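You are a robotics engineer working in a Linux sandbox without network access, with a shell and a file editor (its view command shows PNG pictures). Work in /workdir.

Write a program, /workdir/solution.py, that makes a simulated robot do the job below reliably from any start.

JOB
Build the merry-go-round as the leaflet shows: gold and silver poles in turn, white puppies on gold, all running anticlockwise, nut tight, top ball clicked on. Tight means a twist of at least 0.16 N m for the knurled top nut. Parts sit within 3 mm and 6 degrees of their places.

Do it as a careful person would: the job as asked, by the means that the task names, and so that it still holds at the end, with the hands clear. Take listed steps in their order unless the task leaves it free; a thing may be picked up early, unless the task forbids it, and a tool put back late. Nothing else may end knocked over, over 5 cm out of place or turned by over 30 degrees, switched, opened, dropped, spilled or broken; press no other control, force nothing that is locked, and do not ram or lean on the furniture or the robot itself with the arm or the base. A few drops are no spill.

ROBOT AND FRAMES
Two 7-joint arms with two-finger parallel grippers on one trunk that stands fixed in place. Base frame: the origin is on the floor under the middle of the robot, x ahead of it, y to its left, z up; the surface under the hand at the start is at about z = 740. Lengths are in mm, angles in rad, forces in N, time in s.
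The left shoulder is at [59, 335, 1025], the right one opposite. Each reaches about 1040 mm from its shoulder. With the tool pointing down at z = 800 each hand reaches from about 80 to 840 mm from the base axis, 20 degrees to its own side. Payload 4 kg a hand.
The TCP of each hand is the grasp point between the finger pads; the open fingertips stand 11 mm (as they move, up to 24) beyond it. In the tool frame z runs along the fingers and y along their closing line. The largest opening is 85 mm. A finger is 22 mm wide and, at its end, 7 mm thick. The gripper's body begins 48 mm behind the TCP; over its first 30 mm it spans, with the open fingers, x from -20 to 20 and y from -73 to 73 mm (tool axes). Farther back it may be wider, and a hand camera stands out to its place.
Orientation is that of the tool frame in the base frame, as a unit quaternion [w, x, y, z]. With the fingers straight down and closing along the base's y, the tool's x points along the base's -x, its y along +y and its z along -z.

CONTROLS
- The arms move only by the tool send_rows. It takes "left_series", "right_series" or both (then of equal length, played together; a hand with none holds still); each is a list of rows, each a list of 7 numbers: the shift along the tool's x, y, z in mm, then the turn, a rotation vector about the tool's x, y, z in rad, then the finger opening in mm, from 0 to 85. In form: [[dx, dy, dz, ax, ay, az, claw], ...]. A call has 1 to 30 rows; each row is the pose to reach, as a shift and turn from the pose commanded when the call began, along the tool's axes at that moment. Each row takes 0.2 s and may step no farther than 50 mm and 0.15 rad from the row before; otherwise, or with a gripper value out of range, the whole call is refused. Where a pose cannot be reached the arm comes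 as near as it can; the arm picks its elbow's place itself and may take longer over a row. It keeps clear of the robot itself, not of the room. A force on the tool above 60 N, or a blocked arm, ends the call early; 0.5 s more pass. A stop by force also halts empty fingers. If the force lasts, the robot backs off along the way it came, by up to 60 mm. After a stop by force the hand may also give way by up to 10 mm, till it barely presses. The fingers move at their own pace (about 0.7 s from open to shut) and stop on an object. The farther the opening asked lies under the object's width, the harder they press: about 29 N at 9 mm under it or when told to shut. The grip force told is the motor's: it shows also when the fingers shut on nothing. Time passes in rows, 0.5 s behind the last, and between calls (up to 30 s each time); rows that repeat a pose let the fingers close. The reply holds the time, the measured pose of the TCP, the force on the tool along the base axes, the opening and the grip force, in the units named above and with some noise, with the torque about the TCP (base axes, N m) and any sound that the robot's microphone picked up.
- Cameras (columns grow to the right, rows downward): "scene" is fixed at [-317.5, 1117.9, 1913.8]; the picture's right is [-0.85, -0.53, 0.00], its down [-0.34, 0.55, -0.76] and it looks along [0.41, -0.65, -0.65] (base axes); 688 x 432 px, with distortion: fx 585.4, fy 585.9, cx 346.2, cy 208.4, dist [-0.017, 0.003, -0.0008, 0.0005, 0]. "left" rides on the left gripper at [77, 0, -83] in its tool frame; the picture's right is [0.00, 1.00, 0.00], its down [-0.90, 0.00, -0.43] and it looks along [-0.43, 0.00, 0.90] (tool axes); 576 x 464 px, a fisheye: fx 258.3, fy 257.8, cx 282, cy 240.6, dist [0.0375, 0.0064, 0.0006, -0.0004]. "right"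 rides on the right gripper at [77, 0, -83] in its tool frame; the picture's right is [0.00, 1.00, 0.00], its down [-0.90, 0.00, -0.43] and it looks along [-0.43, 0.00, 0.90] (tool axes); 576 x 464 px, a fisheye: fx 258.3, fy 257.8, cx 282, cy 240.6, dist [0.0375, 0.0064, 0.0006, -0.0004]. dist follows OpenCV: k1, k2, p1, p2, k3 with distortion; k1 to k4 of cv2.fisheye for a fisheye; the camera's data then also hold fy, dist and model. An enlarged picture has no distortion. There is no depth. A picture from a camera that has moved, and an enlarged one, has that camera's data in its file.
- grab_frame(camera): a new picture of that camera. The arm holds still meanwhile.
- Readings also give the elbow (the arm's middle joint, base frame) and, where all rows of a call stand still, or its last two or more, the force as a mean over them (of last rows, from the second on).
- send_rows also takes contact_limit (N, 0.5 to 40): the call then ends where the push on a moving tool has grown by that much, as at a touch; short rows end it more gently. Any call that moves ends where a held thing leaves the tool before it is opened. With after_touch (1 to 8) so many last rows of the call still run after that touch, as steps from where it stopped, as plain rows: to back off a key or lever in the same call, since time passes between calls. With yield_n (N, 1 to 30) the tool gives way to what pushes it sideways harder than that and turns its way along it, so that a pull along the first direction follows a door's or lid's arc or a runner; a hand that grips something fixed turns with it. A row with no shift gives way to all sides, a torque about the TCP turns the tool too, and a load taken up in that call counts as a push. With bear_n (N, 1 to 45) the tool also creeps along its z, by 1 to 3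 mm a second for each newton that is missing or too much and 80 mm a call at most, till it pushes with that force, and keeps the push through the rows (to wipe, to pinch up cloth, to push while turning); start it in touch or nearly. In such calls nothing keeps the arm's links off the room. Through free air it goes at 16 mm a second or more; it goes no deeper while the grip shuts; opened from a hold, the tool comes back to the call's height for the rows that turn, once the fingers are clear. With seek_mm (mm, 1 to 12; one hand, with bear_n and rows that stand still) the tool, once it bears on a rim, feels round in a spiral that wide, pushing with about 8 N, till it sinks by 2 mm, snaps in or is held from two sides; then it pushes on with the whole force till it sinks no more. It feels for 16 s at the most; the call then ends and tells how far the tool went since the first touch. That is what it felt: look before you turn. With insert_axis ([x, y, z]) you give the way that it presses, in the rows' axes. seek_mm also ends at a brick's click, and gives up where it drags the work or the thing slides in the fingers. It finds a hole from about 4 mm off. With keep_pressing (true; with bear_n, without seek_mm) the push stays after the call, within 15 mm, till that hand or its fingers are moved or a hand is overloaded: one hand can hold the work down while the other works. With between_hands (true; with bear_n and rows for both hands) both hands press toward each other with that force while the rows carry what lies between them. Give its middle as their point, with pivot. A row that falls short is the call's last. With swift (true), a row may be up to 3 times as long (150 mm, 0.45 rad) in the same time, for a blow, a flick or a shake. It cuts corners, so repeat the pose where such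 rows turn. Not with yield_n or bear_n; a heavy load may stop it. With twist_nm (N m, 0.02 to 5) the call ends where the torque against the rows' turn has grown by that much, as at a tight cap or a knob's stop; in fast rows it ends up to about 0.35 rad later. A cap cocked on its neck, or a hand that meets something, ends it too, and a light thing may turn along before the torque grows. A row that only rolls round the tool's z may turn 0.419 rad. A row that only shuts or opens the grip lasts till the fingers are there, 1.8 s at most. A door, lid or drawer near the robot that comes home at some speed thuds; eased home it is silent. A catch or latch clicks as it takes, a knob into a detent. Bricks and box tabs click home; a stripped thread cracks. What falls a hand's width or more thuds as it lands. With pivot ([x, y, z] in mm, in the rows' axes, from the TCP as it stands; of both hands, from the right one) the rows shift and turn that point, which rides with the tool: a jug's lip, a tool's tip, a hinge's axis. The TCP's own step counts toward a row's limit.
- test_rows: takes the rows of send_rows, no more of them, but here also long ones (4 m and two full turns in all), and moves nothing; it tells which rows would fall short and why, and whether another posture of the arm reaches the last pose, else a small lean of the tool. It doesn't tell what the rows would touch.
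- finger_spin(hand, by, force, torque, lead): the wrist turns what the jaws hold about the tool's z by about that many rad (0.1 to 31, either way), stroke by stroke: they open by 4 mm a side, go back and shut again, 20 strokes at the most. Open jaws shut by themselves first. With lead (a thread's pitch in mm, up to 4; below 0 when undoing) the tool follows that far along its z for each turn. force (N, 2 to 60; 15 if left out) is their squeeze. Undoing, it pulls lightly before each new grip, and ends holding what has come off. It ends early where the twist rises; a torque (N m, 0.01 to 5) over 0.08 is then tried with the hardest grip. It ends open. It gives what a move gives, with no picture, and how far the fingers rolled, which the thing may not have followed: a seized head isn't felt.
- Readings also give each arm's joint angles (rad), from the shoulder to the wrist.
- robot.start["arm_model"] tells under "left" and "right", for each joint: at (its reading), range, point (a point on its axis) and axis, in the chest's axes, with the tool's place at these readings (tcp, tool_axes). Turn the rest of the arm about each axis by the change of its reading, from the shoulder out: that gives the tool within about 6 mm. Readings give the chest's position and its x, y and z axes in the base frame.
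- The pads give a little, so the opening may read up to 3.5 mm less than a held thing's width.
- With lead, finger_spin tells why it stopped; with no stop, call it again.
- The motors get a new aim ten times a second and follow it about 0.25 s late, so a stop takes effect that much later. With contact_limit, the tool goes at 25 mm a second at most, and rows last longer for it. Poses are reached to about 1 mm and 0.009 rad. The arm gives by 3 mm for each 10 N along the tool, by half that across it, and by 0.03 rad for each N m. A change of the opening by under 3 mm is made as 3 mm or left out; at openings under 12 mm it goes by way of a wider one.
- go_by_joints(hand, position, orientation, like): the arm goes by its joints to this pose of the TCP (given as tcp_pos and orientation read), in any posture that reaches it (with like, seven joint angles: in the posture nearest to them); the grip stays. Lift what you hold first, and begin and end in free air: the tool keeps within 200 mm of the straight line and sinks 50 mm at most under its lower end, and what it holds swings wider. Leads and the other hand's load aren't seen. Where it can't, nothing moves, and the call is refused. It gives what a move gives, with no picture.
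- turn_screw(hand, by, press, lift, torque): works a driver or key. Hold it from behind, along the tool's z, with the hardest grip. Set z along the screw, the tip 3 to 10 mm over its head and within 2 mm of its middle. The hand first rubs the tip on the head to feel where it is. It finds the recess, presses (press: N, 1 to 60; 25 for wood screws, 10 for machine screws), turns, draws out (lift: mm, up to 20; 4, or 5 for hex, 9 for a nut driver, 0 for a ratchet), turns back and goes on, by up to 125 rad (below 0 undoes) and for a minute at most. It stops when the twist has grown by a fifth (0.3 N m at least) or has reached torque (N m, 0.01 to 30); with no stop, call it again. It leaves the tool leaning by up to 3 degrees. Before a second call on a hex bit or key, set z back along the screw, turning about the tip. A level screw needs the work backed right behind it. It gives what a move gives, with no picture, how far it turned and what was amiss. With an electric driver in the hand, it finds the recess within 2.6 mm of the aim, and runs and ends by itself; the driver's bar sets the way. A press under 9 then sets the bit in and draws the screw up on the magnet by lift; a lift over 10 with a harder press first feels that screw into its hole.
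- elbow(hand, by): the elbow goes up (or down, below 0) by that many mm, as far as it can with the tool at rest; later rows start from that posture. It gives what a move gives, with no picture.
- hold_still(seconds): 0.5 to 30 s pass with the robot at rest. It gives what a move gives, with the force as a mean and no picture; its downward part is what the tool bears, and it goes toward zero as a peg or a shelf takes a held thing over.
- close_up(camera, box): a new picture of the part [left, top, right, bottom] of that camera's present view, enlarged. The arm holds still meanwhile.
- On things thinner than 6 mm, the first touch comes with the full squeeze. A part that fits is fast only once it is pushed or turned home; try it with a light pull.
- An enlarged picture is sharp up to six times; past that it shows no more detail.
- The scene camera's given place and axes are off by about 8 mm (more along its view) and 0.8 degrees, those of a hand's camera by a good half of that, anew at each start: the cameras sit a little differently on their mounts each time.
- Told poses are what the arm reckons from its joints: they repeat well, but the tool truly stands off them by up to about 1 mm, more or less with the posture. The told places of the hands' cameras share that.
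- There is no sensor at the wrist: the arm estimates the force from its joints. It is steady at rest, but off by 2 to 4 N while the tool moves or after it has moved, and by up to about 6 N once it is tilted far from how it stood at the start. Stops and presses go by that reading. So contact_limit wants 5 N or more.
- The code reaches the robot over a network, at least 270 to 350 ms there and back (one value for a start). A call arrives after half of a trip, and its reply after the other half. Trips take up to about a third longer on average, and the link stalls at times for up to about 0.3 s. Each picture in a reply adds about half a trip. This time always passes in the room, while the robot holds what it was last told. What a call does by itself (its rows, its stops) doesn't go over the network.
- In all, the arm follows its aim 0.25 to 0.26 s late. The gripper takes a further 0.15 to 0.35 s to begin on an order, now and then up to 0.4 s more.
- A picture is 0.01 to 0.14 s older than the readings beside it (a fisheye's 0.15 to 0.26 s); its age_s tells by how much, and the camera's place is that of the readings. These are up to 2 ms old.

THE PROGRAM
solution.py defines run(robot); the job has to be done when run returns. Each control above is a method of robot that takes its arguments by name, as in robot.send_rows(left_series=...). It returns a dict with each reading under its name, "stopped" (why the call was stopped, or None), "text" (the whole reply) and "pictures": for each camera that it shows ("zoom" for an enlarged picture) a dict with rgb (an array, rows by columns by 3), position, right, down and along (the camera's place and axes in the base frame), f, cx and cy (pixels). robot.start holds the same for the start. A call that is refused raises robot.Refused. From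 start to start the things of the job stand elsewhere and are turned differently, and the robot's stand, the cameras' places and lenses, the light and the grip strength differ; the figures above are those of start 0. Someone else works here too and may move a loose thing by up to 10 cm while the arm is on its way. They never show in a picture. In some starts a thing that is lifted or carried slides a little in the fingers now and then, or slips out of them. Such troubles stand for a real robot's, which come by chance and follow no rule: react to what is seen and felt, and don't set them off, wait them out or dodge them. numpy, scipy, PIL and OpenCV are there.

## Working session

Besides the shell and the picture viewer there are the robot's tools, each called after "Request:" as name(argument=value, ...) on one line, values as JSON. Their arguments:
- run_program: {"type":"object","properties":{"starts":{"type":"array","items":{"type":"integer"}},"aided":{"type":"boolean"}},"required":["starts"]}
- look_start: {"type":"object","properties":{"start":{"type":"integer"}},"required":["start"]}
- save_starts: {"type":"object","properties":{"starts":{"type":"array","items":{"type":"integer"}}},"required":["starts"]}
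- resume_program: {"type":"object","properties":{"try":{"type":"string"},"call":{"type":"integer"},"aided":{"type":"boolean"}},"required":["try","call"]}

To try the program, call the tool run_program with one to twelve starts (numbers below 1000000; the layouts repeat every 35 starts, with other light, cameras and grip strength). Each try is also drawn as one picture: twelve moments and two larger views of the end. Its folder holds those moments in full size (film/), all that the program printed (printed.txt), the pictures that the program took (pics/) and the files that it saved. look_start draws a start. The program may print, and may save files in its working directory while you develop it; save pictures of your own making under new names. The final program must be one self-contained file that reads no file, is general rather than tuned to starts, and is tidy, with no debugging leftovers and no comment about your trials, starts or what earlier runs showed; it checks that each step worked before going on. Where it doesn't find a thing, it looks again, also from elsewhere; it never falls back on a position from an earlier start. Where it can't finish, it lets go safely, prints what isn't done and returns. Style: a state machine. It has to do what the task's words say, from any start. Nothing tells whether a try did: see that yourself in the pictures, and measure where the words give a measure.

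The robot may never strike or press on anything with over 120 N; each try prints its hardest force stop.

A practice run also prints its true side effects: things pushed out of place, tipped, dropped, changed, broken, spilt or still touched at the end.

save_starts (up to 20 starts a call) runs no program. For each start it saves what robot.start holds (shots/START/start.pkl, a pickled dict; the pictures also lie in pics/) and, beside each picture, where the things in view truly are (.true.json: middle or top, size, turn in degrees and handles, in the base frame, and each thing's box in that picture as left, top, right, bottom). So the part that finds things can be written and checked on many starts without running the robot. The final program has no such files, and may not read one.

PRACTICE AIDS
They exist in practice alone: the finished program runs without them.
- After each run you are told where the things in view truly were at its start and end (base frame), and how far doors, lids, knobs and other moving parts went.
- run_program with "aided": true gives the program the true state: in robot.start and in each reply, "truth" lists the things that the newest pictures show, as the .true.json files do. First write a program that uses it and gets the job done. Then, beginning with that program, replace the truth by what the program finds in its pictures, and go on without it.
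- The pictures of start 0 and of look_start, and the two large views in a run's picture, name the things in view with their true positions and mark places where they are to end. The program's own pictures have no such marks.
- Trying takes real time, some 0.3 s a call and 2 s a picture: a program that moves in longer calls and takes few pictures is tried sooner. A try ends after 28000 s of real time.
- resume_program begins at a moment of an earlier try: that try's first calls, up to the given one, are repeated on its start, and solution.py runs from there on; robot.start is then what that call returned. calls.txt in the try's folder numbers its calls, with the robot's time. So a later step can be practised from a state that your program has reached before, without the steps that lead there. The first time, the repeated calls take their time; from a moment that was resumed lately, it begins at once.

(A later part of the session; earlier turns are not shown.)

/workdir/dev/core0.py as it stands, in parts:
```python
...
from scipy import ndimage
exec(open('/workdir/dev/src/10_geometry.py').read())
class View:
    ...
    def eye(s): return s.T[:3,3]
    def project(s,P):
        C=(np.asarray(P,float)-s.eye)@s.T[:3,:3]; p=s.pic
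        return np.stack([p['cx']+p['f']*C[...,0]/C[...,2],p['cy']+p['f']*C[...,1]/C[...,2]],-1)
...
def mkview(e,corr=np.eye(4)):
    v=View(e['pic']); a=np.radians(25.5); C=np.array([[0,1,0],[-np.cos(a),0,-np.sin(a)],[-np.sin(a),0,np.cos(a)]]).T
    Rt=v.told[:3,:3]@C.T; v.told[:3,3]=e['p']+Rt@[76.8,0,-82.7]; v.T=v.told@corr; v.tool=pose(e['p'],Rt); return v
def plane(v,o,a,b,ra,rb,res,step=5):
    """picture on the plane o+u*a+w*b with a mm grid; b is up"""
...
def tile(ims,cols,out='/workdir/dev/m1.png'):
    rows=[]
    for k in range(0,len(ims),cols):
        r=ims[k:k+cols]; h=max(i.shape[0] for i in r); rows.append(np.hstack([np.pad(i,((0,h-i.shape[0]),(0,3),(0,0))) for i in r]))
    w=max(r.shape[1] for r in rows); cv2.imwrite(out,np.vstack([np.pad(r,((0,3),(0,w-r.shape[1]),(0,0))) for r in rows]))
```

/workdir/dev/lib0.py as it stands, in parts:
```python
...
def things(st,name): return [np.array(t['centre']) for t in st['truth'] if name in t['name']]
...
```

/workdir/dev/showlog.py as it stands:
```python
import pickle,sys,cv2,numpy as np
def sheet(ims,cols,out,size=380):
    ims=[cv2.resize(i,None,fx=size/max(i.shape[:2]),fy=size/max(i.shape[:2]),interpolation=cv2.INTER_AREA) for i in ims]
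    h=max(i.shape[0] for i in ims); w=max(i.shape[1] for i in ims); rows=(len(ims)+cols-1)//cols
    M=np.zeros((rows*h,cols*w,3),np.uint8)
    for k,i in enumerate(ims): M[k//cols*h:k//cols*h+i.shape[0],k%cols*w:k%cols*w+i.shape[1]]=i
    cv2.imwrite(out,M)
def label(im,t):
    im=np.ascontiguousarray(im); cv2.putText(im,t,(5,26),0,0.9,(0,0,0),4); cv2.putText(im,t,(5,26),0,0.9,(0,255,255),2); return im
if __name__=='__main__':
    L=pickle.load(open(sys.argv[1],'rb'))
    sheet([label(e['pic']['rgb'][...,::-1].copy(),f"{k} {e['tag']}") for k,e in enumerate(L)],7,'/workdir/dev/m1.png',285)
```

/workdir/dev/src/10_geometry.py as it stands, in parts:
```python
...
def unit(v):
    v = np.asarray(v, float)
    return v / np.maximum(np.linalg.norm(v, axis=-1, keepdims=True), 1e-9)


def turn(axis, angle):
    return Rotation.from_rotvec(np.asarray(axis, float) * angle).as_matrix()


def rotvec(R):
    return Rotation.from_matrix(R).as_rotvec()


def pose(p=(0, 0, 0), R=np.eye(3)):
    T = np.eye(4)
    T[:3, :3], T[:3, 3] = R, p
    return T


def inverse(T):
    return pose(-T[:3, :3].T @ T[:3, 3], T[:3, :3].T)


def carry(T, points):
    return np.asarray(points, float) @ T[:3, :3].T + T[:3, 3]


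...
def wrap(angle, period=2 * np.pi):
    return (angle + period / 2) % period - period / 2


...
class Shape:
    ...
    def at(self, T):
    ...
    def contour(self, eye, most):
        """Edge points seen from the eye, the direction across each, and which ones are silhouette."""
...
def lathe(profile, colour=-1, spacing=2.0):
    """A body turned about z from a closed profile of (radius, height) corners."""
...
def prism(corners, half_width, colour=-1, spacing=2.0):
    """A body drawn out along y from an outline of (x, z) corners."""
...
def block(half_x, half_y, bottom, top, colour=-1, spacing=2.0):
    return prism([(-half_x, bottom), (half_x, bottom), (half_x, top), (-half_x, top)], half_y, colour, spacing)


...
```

```bash
cd /workdir; cat solution.py; ls start0/pics runs/006_start7 runs/006_start7/pics | head -80; cat runs/006_start7/calls.txt | head -20; python3 dev/showlog.py runs/006_start7/log.pkl
```

```text
import sys; sys.path.insert(0,'/workdir/dev')
from lib0 import *
def run(robot):
    st=dict(robot.start); R=H(robot,'right',st); L=H(robot,'left',st)
    R.go(R.p+[0,0,1080-R.p[2]]); L.go([480,420,1080])
    def shots(h,tag,P,half,views):
        for yaw,tilt,dist,off in views:
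            p,Q=aim(P,yaw,tilt,dist,off)
            top=max(h.p[2],p[2],1000)
            if np.linalg.norm(h.p-p)>90 or np.linalg.norm(h.R-Q)>1: h.go([*h.p[:2],top]); h.go([*p[:2],top],Q)
            r=h.go(p,Q); look(h,P,half,tag=tag)
            if r['stopped']: print(tag,r['stopped'])
    shots(R,'spacer',[419,-162,775],25,[(0,0,200,(0,-15)),(0,-30,170,(0,5))])
    shots(R,'bead',[419,-248,766],25,[(0,0,200,(0,-15)),(0,-30,170,(0,5))])
    shots(R,'drum',[419,-102,780],40,[(0,0,220,(0,-15)),(0,-30,180,(0,5))])
    shots(R,'poles',[473,-114,805],60,[(0,-40,200,(0,0)),(0,-10,230,(0,0))])
    shots(R,'poletip',[473,-114,835],25,[(0,-45,170,(0,10))])
    shots(R,'polefoot',[473,-114,785],25,[(0,-30,190,(0,0))])
    shots(R,'canopy',[600,-172,785],110,[(0,0,300,(0,-15)),(0,-15,300,(0,0))])
    shots(R,'hub',[600,-172,795],30,[(0,0,200,(0,-15))])
    shots(R,'ball',[414,-329,752],25,[(0,0,230,(0,-15)),(0,-35,170,(0,5))])
    R.go([420,-380,1000],toolR(0)); R.go([420,-380,1000],toolR(60))
    shots(R,'ball',[414,-329,752],25,[(60,-30,180,(0,5))])
    shots(R,'nut',[607,-322,745],25,[(40,0,200,(0,-15)),(40,-30,170,(0,5))])
    shots(R,'canopy',[600,-172,785],110,[(40,-45,280,(0,0))])
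    shots(R,'hub',[600,-172,795],30,[(40,-45,230,(0,0))])
    R.go([*R.p[:2],1080]); R.go([450,-400,1080],toolR(0))
    L.go([480,350,1080],toolR(0))
    shots(L,'pup',[415,309,778],35,[(0,0,190,(0,-20)),(0,-40,170,(0,10)),(0,-30,180,(30,0))])
    shots(L,'socket',[593,372,772],20,[(0,0,170,(0,-20)),(0,-20,170,(0,0))])
    shots(L,'tthub',[593,310,775],25,[(0,0,170,(0,-20)),(0,-20,190,(0,0))])
    L.go([*L.p[:2],1080]); L.go([480,150,1080],toolR(0))
    b=things(st,'base')[0]
    shots(L,'base',[b[0],b[1],760],120,[(0,0,380,(0,-10))])
    b=things(st,'base')[0]
    shots(L,'base',[b[0],b[1],760],120,[(0,-45,330,(0,0))])
    shots(L,'rodtip',[b[0],b[1],940],20,[(0,-45,170,(0,20)),(0,0,170,(0,10))])
    shots(L,'baserim',[b[0],b[1]+85,750],25,[(0,-45,260,(0,0))])
    L.go([*L.p[:2],1080]); L.go([450,300,1080],toolR(0))
    for w in (85,40,14):
        L.go(L.p,claw=w,hold=4); L.grab(); LOG.append(dict(hand='left',tag='fingers',pic=L.zoom([102,200,462,464]),p=L.p,R=L.R,w=st['left_width']))
    R.go([450,-50,1080],toolR(0)); R.go([480,20,1120],toolR(60,-45))
    for yaw,w in ((0,85),(-90,85),(-90,14)):
        L.go([560,260,1080],toolR(yaw),claw=w,hold=4)
        look(R,L.p+[0,0,80],150,tag='gripper'); LOG[-1]['other']=(L.p,L.R,st['left_width'])
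    save()
runs/006_start7:
calls.txt
film
film.png
log.pkl
pics
printed.txt
solution.py

runs/006_start7/pics:
000_left.json
000_left.png
000_right.json
000_right.png
000_scene.json
000_scene.png
008_zoom.json
008_zoom.png
014_zoom.json
014_zoom.png
020_zoom.json
020_zoom.png
026_zoom.json
026_zoom.png
032_zoom.json
032_zoom.png
038_zoom.json
038_zoom.png
042_zoom.json
042_zoom.png
046_zoom.json
046_zoom.png
049_zoom.json
049_zoom.png
053_zoom.json
053_zoom.png
059_zoom.json
059_zoom.png
065_zoom.json
065_zoom.png
071_zoom.json
071_zoom.png
077_zoom.json
077_zoom.png
083_zoom.json
083_zoom.png
092_zoom.json
092_zoom.png
098_zoom.json
098_zoom.png
105_zoom.json
105_zoom.png
111_zoom.json
111_zoom.png
114_zoom.json
114_zoom.png
124_zoom.json
124_zoom.png
130_zoom.json
130_zoom.png
136_zoom.json
136_zoom.png
142_zoom.json
142_zoom.png
145_zoom.json
145_zoom.png
151_zoom.json
151_zoom.png
157_zoom.json
157_zoom.png
165_zoom.json
165_zoom.png
170_zoom.json
170_zoom.png
176_zoom.json
176_zoom.png
181_zoom.json
181_zoom.png
187_zoom.json
187_zoom.png
1 1.1 s send_rows
2 2.4 s send_rows
3 3.4 s send_rows
4 4.9 s send_rows
5 6.8 s send_rows
6 8.1 s hold_still
7 8.4 s close_up
8 9.9 s send_rows
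9 11.8 s send_rows
10 14.2 s send_rows
11 15.6 s hold_still
12 15.9 s close_up
13 18.4 s send_rows
14 20.2 s send_rows
15 21.6 s send_rows
16 22.9 s hold_still
17 23.3 s close_up
18 24.8 s send_rows
19 26.5 s send_rows
20 28.6 s send_rows
```

View /workdir/dev/m1.png

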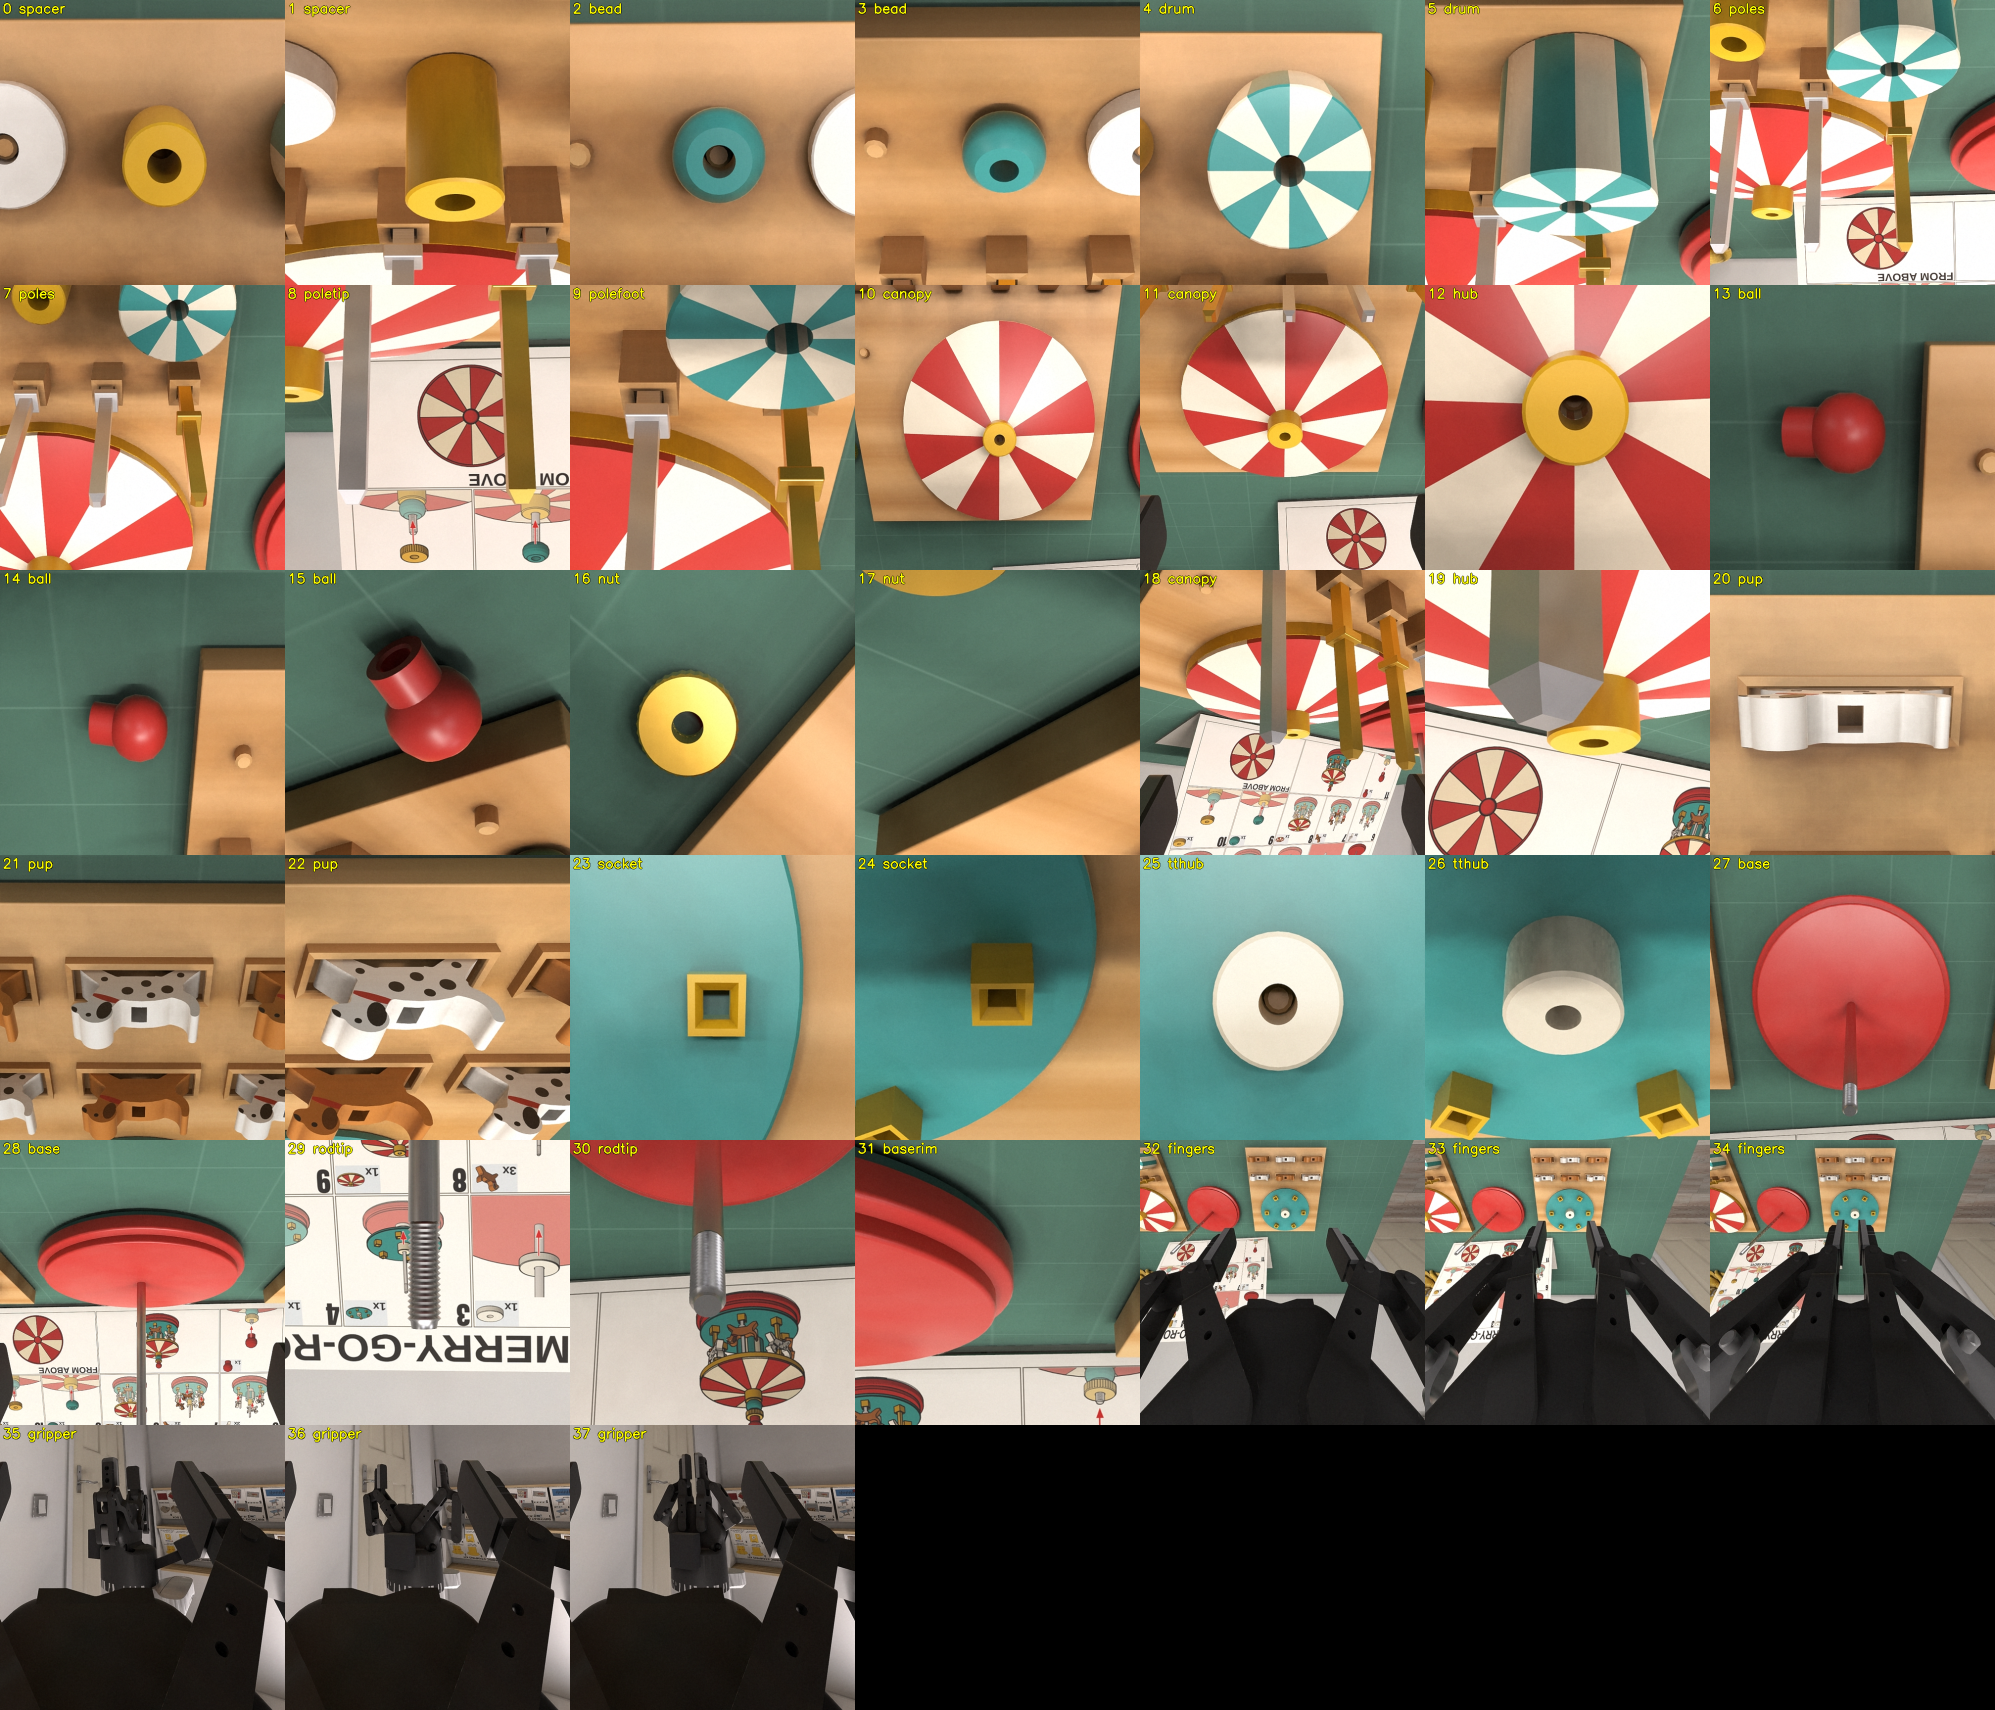

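View /workdir/start0/pics/000_scene.png

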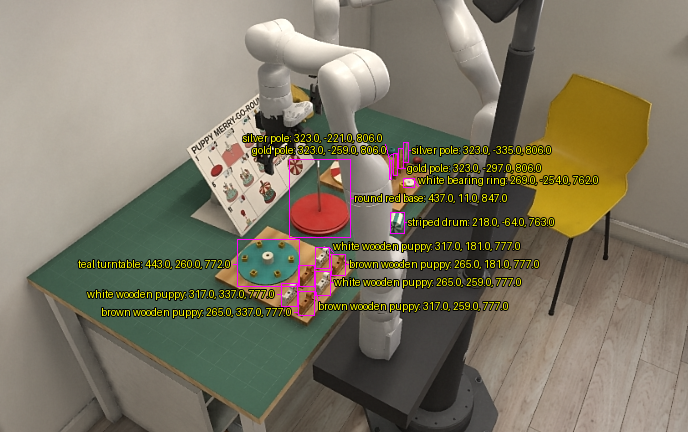

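```bash
cd /workdir; python3 -c "
import pickle,pprint
s=pickle.load(open('shots/0/start.pkl','rb'))
print(s.keys())
pprint.pprint(s['arm_model'],width=200)
print({k:(v if k!='rgb' else v.shape) for k,v in s['pictures']['left'].items()})
print(s['text'][:1500])
"; cat dev/ortho0.py; cat dev/col1.py; cat dev/dims3.py
```

```text
dict_keys(['stopped', 'text', 't', 'left_tcp_pos', 'left_orientation', 'left_contact_force', 'left_wrist_torque', 'left_width', 'left_grip_force', 'left_joint angles', 'left_elbow', 'right_tcp_pos', 'right_orientation', 'right_contact_force', 'right_wrist_torque', 'right_width', 'right_grip_force', 'right_joint angles', 'right_elbow', 'chest position', 'chest axes', 'pictures', 'arm_model'])
{'left': {'at': [-0.20001, 0.1789, -0.63355, 1.56434, 0.10838, 1.43222, 2.7009],
          'axis': [[0.0, 0.0, -1.0], [-0.1987, 0.9801, 0.0], [0.1745, 0.0354, 0.984], [0.4108, 0.9056, -0.1054], [0.896, -0.4224, -0.1371], [0.4267, 0.9044, 0.0018], [0.0017, 0.0012, -1.0]],
          'point': [[60.0, 330.0, -128.4], [58.9, 335.3, 0.0], [94.4, 349.0, 207.0], [128.5, 350.6, 414.7], [312.6, 256.8, 386.8], [407.4, 211.9, 372.3], [407.6, 211.9, 204.8]],
          'range': [[-3.05433, 3.05433], [-2.19911, 2.19911], [-3.05433, 3.05433], [0.03491, 2.53073], [-3.05433, 3.05433], [-2.04204, 2.04204], [-3.05433, 3.05433]],
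          'slides': [False, False, False, False, False, False, False],
          'tcp': [407.9, 212.1, 62.8],
          'tool_axes': [[-1.0, 0.0001, -0.0017], [0.0001, 1.0, 0.0012], [0.0017, 0.0012, -1.0]]},
 'right': {'at': [-0.08535, 0.54559, -0.7292, 1.35141, 0.35954, 1.37532, 2.50682],
           'axis': [[0.0, 0.0, 1.0], [0.0852, 0.9964, 0.0], [-0.517, 0.0442, -0.8548], [-0.5039, 0.7915, 0.3457], [-0.7878, -0.5853, 0.1917], [-0.5963, 0.8028, 0.0004], [-0.0018, -0.0018, 1.0]],
           'point': [[60.0, -330.0, -128.4], [59.5, -335.4, 0.0], [167.8, -351.0, 179.8], [273.3, -355.3, 361.9], [434.3, -228.2, 324.1], [517.7, -166.1, 303.8], [517.9, -165.6, 136.4]],
           'range': [[-3.05433, 3.05433], [-2.19911, 2.19911], [-3.05433, 3.05433], [0.03491, 2.53073], [-3.05433, 3.05433], [-2.04204, 2.04204], [-3.05433, 3.05433]],
           'slides': [False, False, False, False, False, False, False],
           'tcp': [518.1, -165.4, -5.7],
           'tool_axes': [[-1.0, -0.0041, -0.0018], [-0.0041, 1.0, 0.0018], [0.0018, 0.0018, -1.0]]}}
{'position': array([ 329.4,  212.5, 1170.9]), 'right': array([-8.e-04,  1.e+00,  7.e-04]), 'down': array([9.023e-01, 5.000e-04, 4.311e-01]), 'along': array([ 4.311e-01,  9.000e-04, -9.023e-01]), 'f': 258.3, 'cx': 282.0, 'cy': 240.6, 'fy': 257.8, 'dist': array([ 0.0375,  0.0064,  0.0006, -0.0004]), 'model': 'fisheye', 'age_s': 0.234, 'rgb': (464, 576, 3)}
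t: 0.0
left_tcp_pos: [407.8, 212.3, 1087.6]
left_orientation: [0.001, 0.0, 1.0, 0.001]
left_contact_force: [0.0, 0.0, 0.0]
left_wrist_torque: [0.0, 0.0, 0.0]
left_width: 85.2
left_grip_force: 0.0
left_joint angles: [-0.201, 0.18, -0.634, 1.564, 0.108, 1.433, 2.7]
left_elbow: [127.9, 351.1, 1439.8]
right_tcp_pos: [518.1, -165.1, 1019.2]
right_orientation: [0.001, -0.002, 1.0, 0.001]
right_contact_force: [0.0, 0.0, 0.0]
right_wrist_torque: [0.0, 0.0, 0.0]
right_width: 85.2
right_grip_force: 0.1
right_joint angles: [-0.086, 0.546, -0.73, 1.351, 0.36, 1.375, 2.506]
right_elbow: [272.9, -355.0, 1387.2]
chest position: [-0.1, -0.0, 1024.9]
chest axes: [[1.0, 0.0004, 0.0], [-0.0004, 1.0, 0.0], [0.0, 0.0, 1.0]]
import sys; sys.path.insert(0,'dev')
from lib0 import *
import json
def ortho(pic,x0,x1,y0,y1,z,res):
    xs=np.arange(x1,x0,-res); ys=np.arange(y1,y0,-res)
    X,Y=np.meshgrid(xs,ys,indexing='ij')
    u=project(pic,np.c_[X.ravel(),Y.ravel(),np.full(X.size,z)]).reshape(*X.shape,2).astype(np.float32)
    return cv2.remap(pic['rgb'],u[...,0],u[...,1],cv2.INTER_CUBIC)
ims=[]
for s in range(35):
    d=pickle.load(open(f'shots/{s}/start.pkl','rb'))
    T=[t for c in ['scene','left','right'] for t in json.load(open(f'shots/{s}/pics/000_{c}.true.json'))['things']]
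    P=np.array([t['centre'] for t in T if 'pole' in t['name']]); c=(P.max(0)+P.min(0))/2
    o=[]
    for h in ('left','right'):
        p=d['pictures'][h]; R=q2R(d[h+'_orientation'])
        o.append((np.round(R.T@(p['position']-d[h+'_tcp_pos']),1),np.round(R.T@p['along'],3),p['f'],p['cx'],p['cy']))
    print(s,c[:2],d['left_tcp_pos'],d['right_tcp_pos'],d['left_orientation'],d['right_orientation'],d['chest position'],o if s<8 else '',d['pictures']['right']['rgb'].shape)
    im=ortho(d['pictures']['right'],c[0]-170,c[0]+270,c[1]-260,c[1]+250,758,1.3)[...,::-1].copy()
    cv2.putText(im,str(s),(5,20),0,0.7,(0,255,255),2); ims.append(im)
ims.append(ims[0]*0)
for k in range(2):
    cv2.imwrite(f'dev/m{k+1}.png',np.vstack([np.hstack(ims[k*20+r*5:k*20+r*5+5]) for r in range(4 if k==0 else 3)]))
import sys; sys.path.insert(0,'.')
from lib0 import *
import json
D={}
for s in range(35):
    d=pickle.load(open(f'../shots/{s}/start.pkl','rb'))
    T=[t for c in ['scene','left','right'] for t in json.load(open(f'../shots/{s}/pics/000_{c}.true.json'))['things']]
    g=lambda n:[np.array(t['centre']) for t in T if n in t['name']]
    base=g('base')[0]; tt=g('turntable')[0]; ring=g('ring')[0]; pup=np.mean(g('puppy'),0); 
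    def ringp(c,r,z,a0=0,a1=6.28): a=np.linspace(a0,a1,40); return np.c_[c[0]+r*np.cos(a),c[1]+r*np.sin(a),np.full(40,z)]
    for h in ('left','right'):
        p=d['pictures'][h]; im=p['rgb'].astype(float)
        def col(P):
            u=np.round(project(p,P)).astype(int); ok=(u[:,0]>0)&(u[:,0]<576)&(u[:,1]>0)&(u[:,1]<280)
            return np.median(im[u[ok,1],u[ok,0]],0) if ok.sum()>5 else np.full(3,np.nan)
        c={}
        c['green']=col(np.vstack([ringp(base,115,740,2.4,3.9),ringp(tt+[-80,0,0],200,740,1.3,1.8) if h=='left' else ringp(ring+[80,0,0],230,740,-1.8,-1.3)]))
        c['red']=col(ringp(base,50,764))
        if h=='left':
            c['wood']=col(ringp(tt,102,758,2,4.3)); c['teal']=col(ringp(tt,42,764)); c['white']=col(ringp(tt,9,785))
        else:
            c['wood']=col(np.c_[np.full(40,ring[0]+28),ring[1]+np.linspace(-80,100,40),np.full(40,758)]); c['white']=col(ringp(ring,11,767))
        D[s,h]=c
for (s,h),c in D.items():
    if s%3==0: print(s,h,{k:np.nan_to_num(v).astype(int).tolist() for k,v in c.items()})
def ch(c): return np.log(c[[0,2]]/c[1])
for ref in (None,'green','wood'):
    print('ref',ref)
    for k in ('green','wood','red','teal','white'):
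        a=np.array([ch(c[k])-(ch(c[ref]) if ref else 0) for c in D.values() if k in c]); print('  ',k,np.nanmean(a,0).round(2),np.nanstd(a,0).round(3),np.nanmin(a,0).round(2),np.nanmax(a,0).round(2))
from core0 import *
C=pickle.load(open('corr7.pkl','rb')); L=pickle.load(open('/workdir/runs/006_start7/log.pkl','rb'))
V=[mkview(e,C[e['hand']]) for e in L]
def fitparams(name,make,x0,views,names):
    """make(x)->list of (shape,T); GN by matching measured edge planes to nearest contour points"""
    x=np.array(x0,float)
    def meas(x,Lr):
        out=[]
        for v in views:
            sh,T=make(x); P,n,d,w,px=measure(v,sh,T,Lr); out.append((P+d[:,None]*n,n,w,P))
        return out
    def resid(x,M):
        sh,T=make(x); r=[]
        for v,(Q,n,w,P0) in zip(views,M):
            P,m,s=sh.contour(carry(inverse(T),v.eye),4000); P=carry(T,P); m=m@T[:3,:3].T
            D=np.linalg.norm(P0[:,None]-P[None],axis=2)+5*(1-n@m.T); j=D.argmin(1)
            r.append(((Q-P[j])*m[j]).sum(1))
        return np.concatenate(r)
    for Lr in (3,2,1.5,1,0.7,0.5,0.5):
        M=meas(x,Lr); w0=np.concatenate([m[2] for m in M]); r=resid(x,M)
        J=np.stack([np.clip((resid(x-e*0.15,M)-resid(x+e*0.15,M))/0.3,-3,3) for e in np.eye(len(x))],1); dx=np.zeros(len(x))
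        for it in range(6):
            w=w0/(1+((r-J@dx)/(0.12+Lr/3*0.6**it))**2); dx=np.linalg.solve(J.T@(J*w[:,None])+0.1*np.eye(len(x)),J.T@(w*r))
        x+=dx
    print(name,dict(zip(names.split(),x.round(2).tolist())),'res',np.median(abs(r)).round(2))
    return [draw(v,[make(x)]) for v in views]
def arc(r,zc,a0,a1,n): return [(max(0,round(r*np.cos(a),4)),zc+r*np.sin(a)) for a in np.linspace(a0,a1,n)]
ims=fitparams('base',lambda x:(lathe([(0,x[7]),(x[2],x[7]),(x[2],x[3]),(x[4],x[3]),(x[4],x[5]),(4,x[5]),(4,x[6]),(0,x[6])],spacing=3),pose([x[0],x[1],740])),[596,51.4,92,14,86,24,214,4],[V[27],V[28],V[31],V[30]],'x y R h1 r2 h2 top bot')[1:3]
def bright(im): return (255*(im/255.)**0.5).astype(np.uint8)
for k in (35,36,37):
    p,R,w=L[k]['other']; V[k].pic['rgb']=bright(V[k].pic['rgb'])
    ims.append(plane(V[k],p,R[:,0] if k==35 else R[:,1],-R[:,2],(-110,110),(-40,220),0.4,10))
    print(k,R.T@(V[k].eye-p))
tile(ims,3)
```

```bash
cd /workdir/dev; cat > grip1.py <<'EOF'
from core0 import *
C=pickle.load(open('corr7.pkl','rb')); L=pickle.load(open('/workdir/runs/006_start7/log.pkl','rb'))
V=[mkview(e,C[e['hand']]) for e in L]
def bright(im): return (255*(im/255.)**0.45).astype(np.uint8)
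ims=[]
for k in (35,36,37):
    p,R,w=L[k]['other']; V[k].pic['rgb']=bright(V[k].pic['rgb'])
    ims.append(plane(V[k],p,R[:,0] if k==35 else R[:,1],-R[:,2],(-90,120) if k==35 else (-90,90),(-40,200),0.3,10))
    print(k,R.T@(V[k].eye-p),w)
tile(ims,3)
EOF
python3 grip1.py
```

```text
35 [ 136.94224647 -340.32501231  -48.2239918 ] 85.1
36 [-342.04982883 -136.66084923  -43.48818688] 85.1
37 [-341.58660094 -135.91944376  -46.02296336] 13.6
```

View /workdir/dev/m1.png

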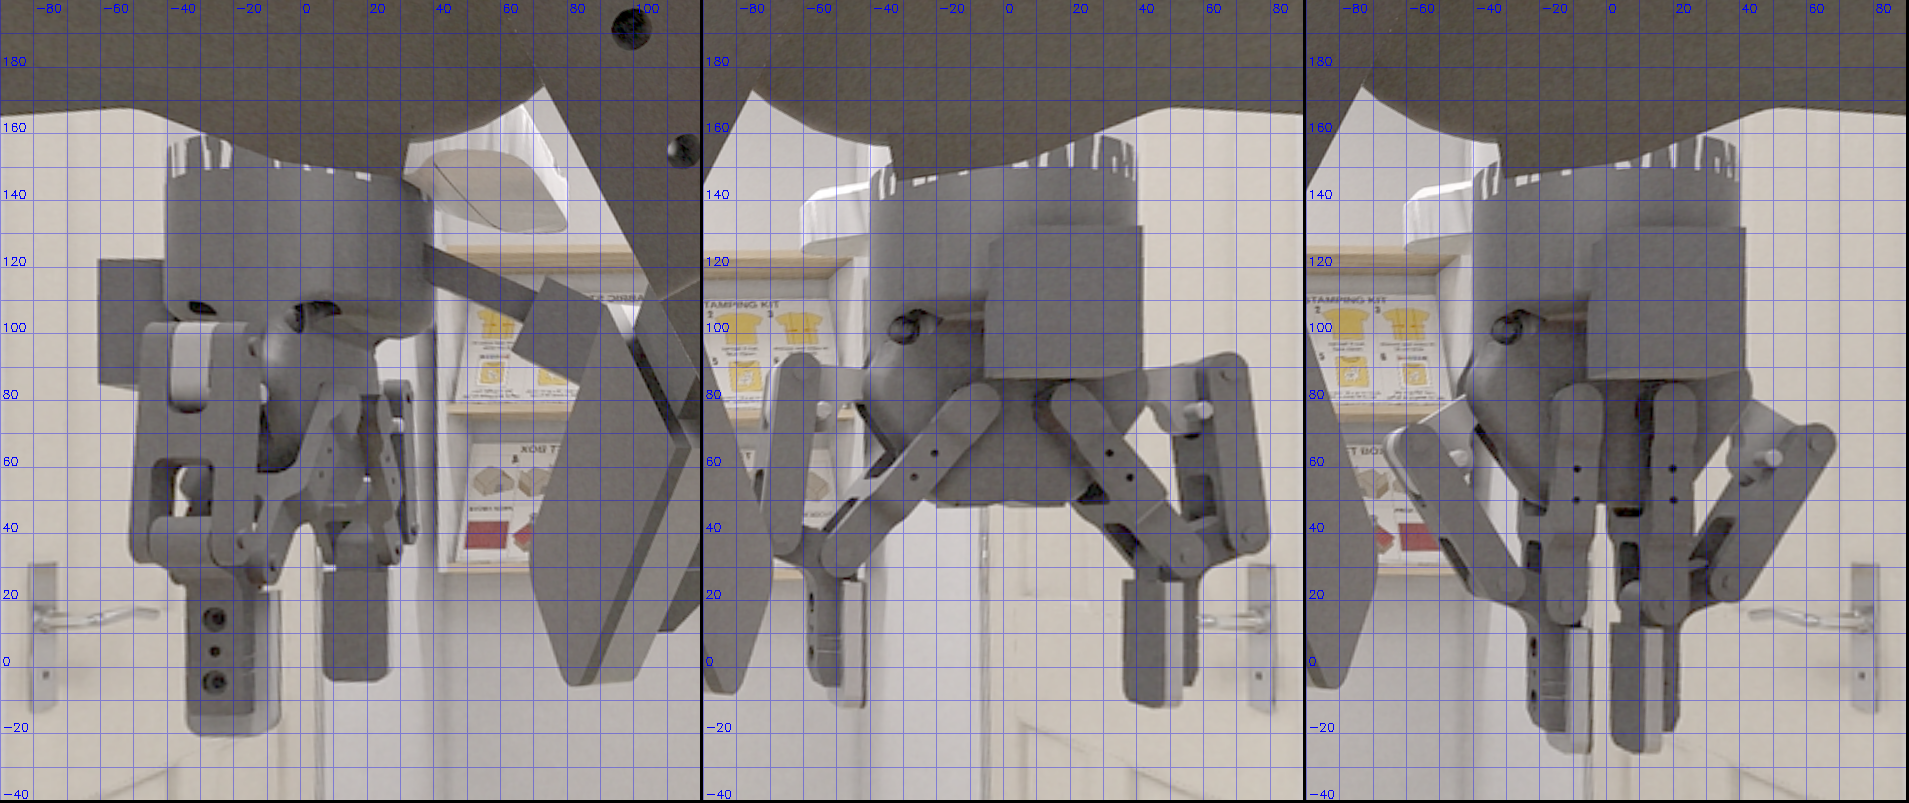

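```bash
cd /workdir/dev; cat > src/00_header.py <<'EOF'
"""Builds the puppy merry-go-round as its leaflet shows.

Every part has a geometric model. The hand cameras find the parts by colour and then measure them by
fitting the models' edges to close pictures. Grips, views and paths are chosen by testing a model of
the gripper against those of the things. The class Job at the end is the state machine.
"""
import functools
import itertools
from collections import Counter, namedtuple

import cv2
import numpy as np
from scipy.spatial.transform import Rotation
EOF
cat > src/40_arm.py <<'EOF'
# ---------------------------------------------------------------- arms

LENS = pose([76.8, 0, -82.7], turn(Y, -np.radians(25.5)) @ turn(Z, np.pi / 2))


def tool_axes(yaw, tilt=0.0):
    """Fingers down and the camera toward the robot, then tilted (the camera rises) and turned."""
    return turn(Z, yaw) @ np.diag([-1.0, 1, -1]) @ turn(Y, tilt)


def fingertip(opening):
    """How far the fingertips stand beyond the TCP."""
    return np.sqrt(57.5 ** 2 - (opening / 2 - 5.7) ** 2) - 33


def bar(start, end, half_x, half_thickness, spacing):
    """A link with blunt ends between two (y, z) points of the tool frame."""
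    start, end = np.array([0, *start]), np.array([0, *end])
    length, t = np.linalg.norm(end - start), half_thickness
    corners = [(-t, -0.4 * t), (-0.4 * t, -t), (0.4 * t, -t), (t, -0.4 * t)]
    corners += [(-x, length - z) for x, z in corners]
    along = unit(end - start)
    return prism(corners, half_x, spacing=spacing).at(pose(start, np.column_stack([np.cross(X, along), X, along])))


@functools.cache
def gripper_body():
    palm = prism([(-20, -48), (20, -48), (41, -80), (41, -100), (-41, -100), (-41, -80)], 20, spacing=5)
    wrist = lathe([(0, -76), (20, -76), (32, -93), (39, -95), (39, -142), (46, -150), (46, -356), (0, -356)], spacing=9)
    return (palm.at(pose(R=turn(Z, np.pi / 2))) + wrist + block(12, 21, -123, -82, spacing=4).at(pose([-37, 0, 0]))
            + block(20, 18, -28, 1, spacing=5).at(LENS) + prism([(37, -128), (37, -113), (70, -98), (70, -113)], 12, spacing=6)
            + block(24, 47, -176, -128, spacing=8).at(pose([59, 0, 0])))


@functools.cache
def gripper(opening):
    """The whole hand in the tool frame, at an opening in whole mm."""
    pad, tip = opening / 2, fingertip(opening)
    knuckle = (55 + 7 * opening / 85, -63 - 24 * opening / 85)
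    finger = (block(11, 3.75, tip - 37.5, tip, spacing=2.5).at(pose([0, pad + 3.75, 0]))
              + block(9, 3, tip - 40, tip - 5, spacing=3).at(pose([0, pad + 10, 0]))
              + bar((13.2, -77), (pad + 7.5, tip - 45), 19.5, 6.5, 4)
              + bar((pad + 25.5, tip - 51), knuckle, 13.5, 6.5, 4)
              + bar((pad + 9, tip - 44), (pad + 25.5, tip - 51), 13.5, 6, 5)
              + bar((30, -83), knuckle, 13.5, 6.5, 6))
    return gripper_body() + finger + finger.at(pose(R=turn(Z, np.pi)))


class Arm:
    """The kinematics of one arm, from the robot's own model of it."""
    SWIVELS = np.radians(np.arange(-84, 85, 7.0))

    def __init__(self, model, chest):
        self.rest, (self.low, self.high) = np.array(model['at']), np.array(model['range']).T
        self.points, self.axes = carry(chest, model['point']), unit(model['axis']) @ chest[:3, :3].T
        self.tool = chest @ pose(model['tcp'], orthonormal(np.transpose(model['tool_axes'])))
        self.shoulder, elbow, wrist = self.points[1::2]
        self.side = np.sign(self.shoulder[1])
        self.upper, self.lower, self.hand = np.linalg.norm(np.diff([self.shoulder, elbow, wrist, self.tool[:3, 3]], axis=0), axis=1)
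        rough = self.chain(unit(elbow - self.shoulder)[None], unit(wrist - elbow)[None], self.tool)
        self.signs = np.sign((rough[0, 1:-1] * self.axes).sum(1))
        rough[0, 1:-1] = self.axes * self.signs[:, None]
        self.rest_twists = self.twists(rough)[0]

    @staticmethod
    def chain(upper, lower, tool):
        first = unit(np.cross(Z, upper))
        first *= np.where(first[:, 1:2] < 0, -1, 1)
        return np.stack(np.broadcast_arrays(Y, Z, first, upper, unit(np.cross(upper, lower)), lower,
                                            unit(np.cross(lower, tool[:3, 2])), tool[:3, 2], tool[:3, 1]), 1)

    @staticmethod
    def twists(chain):
        before, axis, after = chain[:, :-2], chain[:, 1:-1], chain[:, 2:]
        return np.arctan2((np.cross(before, after) * axis).sum(-1), (before * after).sum(-1))

    def forward(self, angles):
        """The tool's pose and the places of shoulder, elbow and wrist."""
        T, joints = np.eye(4), []
        for point, axis, angle in zip(self.points, self.axes, angles - self.rest):
            joints.append(carry(T, point))
            R = turn(axis, angle)
            T = T @ pose(point - R @ point, R)
        return T @ self.tool, np.array(joints[1::2])

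    def postures(self, T):
        """For each swivel of the elbow, joint angles near those that give the pose, and their strain."""
        wrist = T[:3, 3] - self.hand * T[:3, 2]
        span, way = np.linalg.norm(wrist - self.shoulder), unit(wrist - self.shoulder)
        along = (span ** 2 + self.upper ** 2 - self.lower ** 2) / (2 * span)
        if not self.upper - self.lower < span < self.upper + self.lower - 12:
            return np.zeros((len(self.SWIVELS), 7)), np.full(len(self.SWIVELS), np.inf)
        up = unit(Z - way * way[2])
        out = np.outer(np.cos(self.SWIVELS), up) + np.outer(np.sin(self.SWIVELS), np.cross(way, up))
        elbow = self.shoulder + along * way + np.sqrt(self.upper ** 2 - along ** 2) * out
        twists = self.twists(self.chain(unit(elbow - self.shoulder), unit(wrist - elbow), T))
        angles = wrap(self.rest + self.signs * (twists - self.rest_twists))
        room = np.minimum(angles - self.low, self.high - angles)
        inward = self.side * (self.shoulder[1] - elbow[:, 1])
        strain = (3 * np.exp(-room / 0.18).sum(1) + 0.6 * self.SWIVELS ** 2 + 0.1 * angles[:, 0] ** 2
                  + (np.maximum(inward, 0) / 200) ** 2)
        return angles, np.where((room.min(1) > 0.09) & (elbow[:, 2] > 1080), strain, np.inf)

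    def posture(self, poses):
        """The easiest joint angles for the first pose from which the others follow, and the strain."""
        angles, strains = zip(*map(self.postures, poses))
        strain = np.max(strains, axis=0)
        for before, after in zip(angles, angles[1:]):
            strain[np.abs(after - before)[:, 3:].max(1) > 1.6] = np.inf
        return angles[0][strain.argmin()], strain.min()
EOF
python3 - <<'EOF'
import re
p='/workdir/dev/src/10_geometry.py'
s=open(p).read()
s=s.replace('''def pose(p=(0, 0, 0)''','''def orthonormal(R):
    return Rotation.from_matrix(R).as_matrix()


def pose(p=(0, 0, 0)''')
open(p,'w').write(s)
EOF
cat > build.py <<'EOF'
import glob,sys
def source(only=None):
    return '\n\n'.join(open(f).read().rstrip()+'\n' for f in sorted(glob.glob('/workdir/dev/src/*.py')) if only is None or f.split('/')[-1][:2] in only)
if __name__=='__main__':
    open('/workdir/dev/prog.py','w').write(source())
EOF
python3 build.py; cat > t_arm.py <<'EOF'
from prog import *
import pickle,time
print(LENS.round(3))
s=pickle.load(open('../shots/7/start.pkl','rb')); L=pickle.load(open('../runs/006_start7/log.pkl','rb'))
chest=pose(s['chest position'],orthonormal(np.transpose(s['chest axes'])))
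A={h:Arm(s['arm_model'][h],chest) for h in ('left','right')}
print(A['left'].upper,A['left'].lower,A['left'].hand,A['left'].signs,A['right'].signs)
for e in L[::3]:
    if 'q' not in e: continue
    a=A[e['hand']]; T,j=a.forward(np.array(e['q']))
    t=time.time(); q,st=a.posture([pose(e['p'],e['R'])]); t=time.time()-t; T2,_=a.forward(q)
    print(e['hand'],(T[:3,3]-e['p']).round(1),np.round(e['q'],2),q.round(2),round(st,2),(T2[:3,3]-e['p']).round(0),rotvec(T2[:3,:3].T@e['R']).round(3),round(t,4))
t=time.time(); g=gripper(36); print(time.time()-t,len(g.skin),len(gripper_body().skin)); t=time.time(); g=gripper(40); print(time.time()-t)
from core0 import mkview,tile
C=pickle.load(open('corr7.pkl','rb')); ims=[]
for k in (35,36,37,33):
    e=L[k]; v=mkview(e,C[e['hand']]); p,R,w=e['other'] if 'other' in e else (e['p'],e['R'],e['w']); T=pose(p,R)
    im=(255*(e['pic']['rgb'][...,::-1]/255.)**0.5).astype(np.uint8); im=cv2.resize(im,None,fx=1.6,fy=1.6)
    P,n,sil=gripper(round(w)).contour(carry(inverse(T),v.eye),1500); P=carry(T,P); P=P[(P-v.eye)@v.T[:3,2]>20]
    for u in v.project(P): cv2.circle(im,tuple(np.round(u*1.6).astype(int).tolist()),1,(255,0,255),-1)
    ims.append(im)
tile(ims,2)
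EOF
python3 t_arm.py
```

```text
[[  0.     -0.903  -0.431  76.8  ]
 [  1.      0.      0.      0.   ]
 [  0.     -0.431   0.903 -82.7  ]
 [  0.      0.      0.      1.   ]]
420.79184878036784 314.4405985237911 309.5000161550884 [-1.  1.  1.  1.  1.  1.  1.] [ 1.  1. -1.  1. -1.  1. -1.]
right [-0.3  0.1 -0.2] [-0.    0.55 -0.59  1.78  0.37  0.93  2.4 ] [-0.05  0.56 -0.68  1.79  0.42  0.95  2.34] 0.19 [-8.  4.  4.] [ 0. -0.  0.] 0.0009
right [ 0.1  0.4 -0. ] [-0.67  0.5  -1.49  2.53  1.52  0.82  1.16] [ 1.48  1.08  2.03  2.55 -1.44  1.21 -1.87] inf [ 17.   9. -10.] [-0.  0.  0.] 0.0005
right [-0.3  1.5  0. ] [ 0.28  0.63 -0.96  2.41  1.72  1.09  0.58] [ 0.41  0.51 -0.76  2.42  1.7   0.94  0.56] 1.94 [-7. -0.  4.] [-0. -0.  0.] 0.0004
right [ 0.2  0.2 -0.1] [ 0.07  0.66 -1.02  2.26  1.56  0.94  0.94] [ 0.24  0.51 -0.76  2.28  1.5   0.74  0.95] 0.89 [-8.  1.  4.] [-0. -0.  0.] 0.0004
right [ 0.1 -0.   0.5] [-0.16  1.07 -1.17  1.06  0.94  1.51  2.36] [ 0.    0.87 -0.62  1.09  0.48  1.32  2.57] 0.41 [-6.  4.  6.] [ 0. -0.  0.] 0.0004
right [ 0.1 -0.1  0.2] [-1.    2.04 -2.51  2.28  1.4   2.05  3.06] [-0.39  0.49  0.25  2.31 -1.06  0.75 -0.53] 0.89 [ 2.  5. -1.] [-0.  0.  0.] 0.0017
right [-0.  -0.3  0.3] [-0.98  1.78 -2.06  2.4   1.84  1.43  2.51] [-0.28  0.47  0.    2.43 -1.93  0.67 -0.32] 1.73 [-0.  6.  0.] [-0.  0.  0.] 0.0004
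left [ 0.  -0.3  0. ] [ 2.11  0.55  2.62  2.53 -0.96  0.7  -2.  ] [-1.03  0.9  -2.48  2.51  1.16  1.55  1.35] inf [-23.   2.   6.] [ 0.  0. -0.] 0.0004
left [-0.5  0.1 -0.6] [ 0.57  0.76  1.03  1.98 -1.26  0.74 -1.94] [ 0.22  0.59  0.44  1.96 -0.79  0.39 -2.33] 0.28 [ 3. -6. -3.] [ 0. -0.  0.] 0.0005
left [-0.1  0.3  0.2] [ 0.95  1.09  1.82  0.9  -1.31  2.05 -3.07] [ 0.31  0.72 -0.49  0.87  0.32  1.61  2.46] 0.69 [-6. -3.  4.] [ 0. -0.  0.] 0.0004
left [-0.1 -0.3 -0.1] [ 0.99  1.1   1.69  1.02 -1.22  1.9  -3.03] [ 0.23  0.77 -0.65  0.98  0.44  1.5   2.38] 0.5 [-7. -2.  5.] [ 0. -0.  0.] 0.0006
right [0.2 0.5 0.8] [-0.41  0.93 -1.94  1.74  1.25  1.06  2.6 ] [-0.04  0.16 -0.62  1.77 -0.46  0.59 -2.34] 0.11 [-8.  4.  1.] [0. 0. 0.] 0.0004
0.11009073257446289 6138 2918
0.023564815521240234
```

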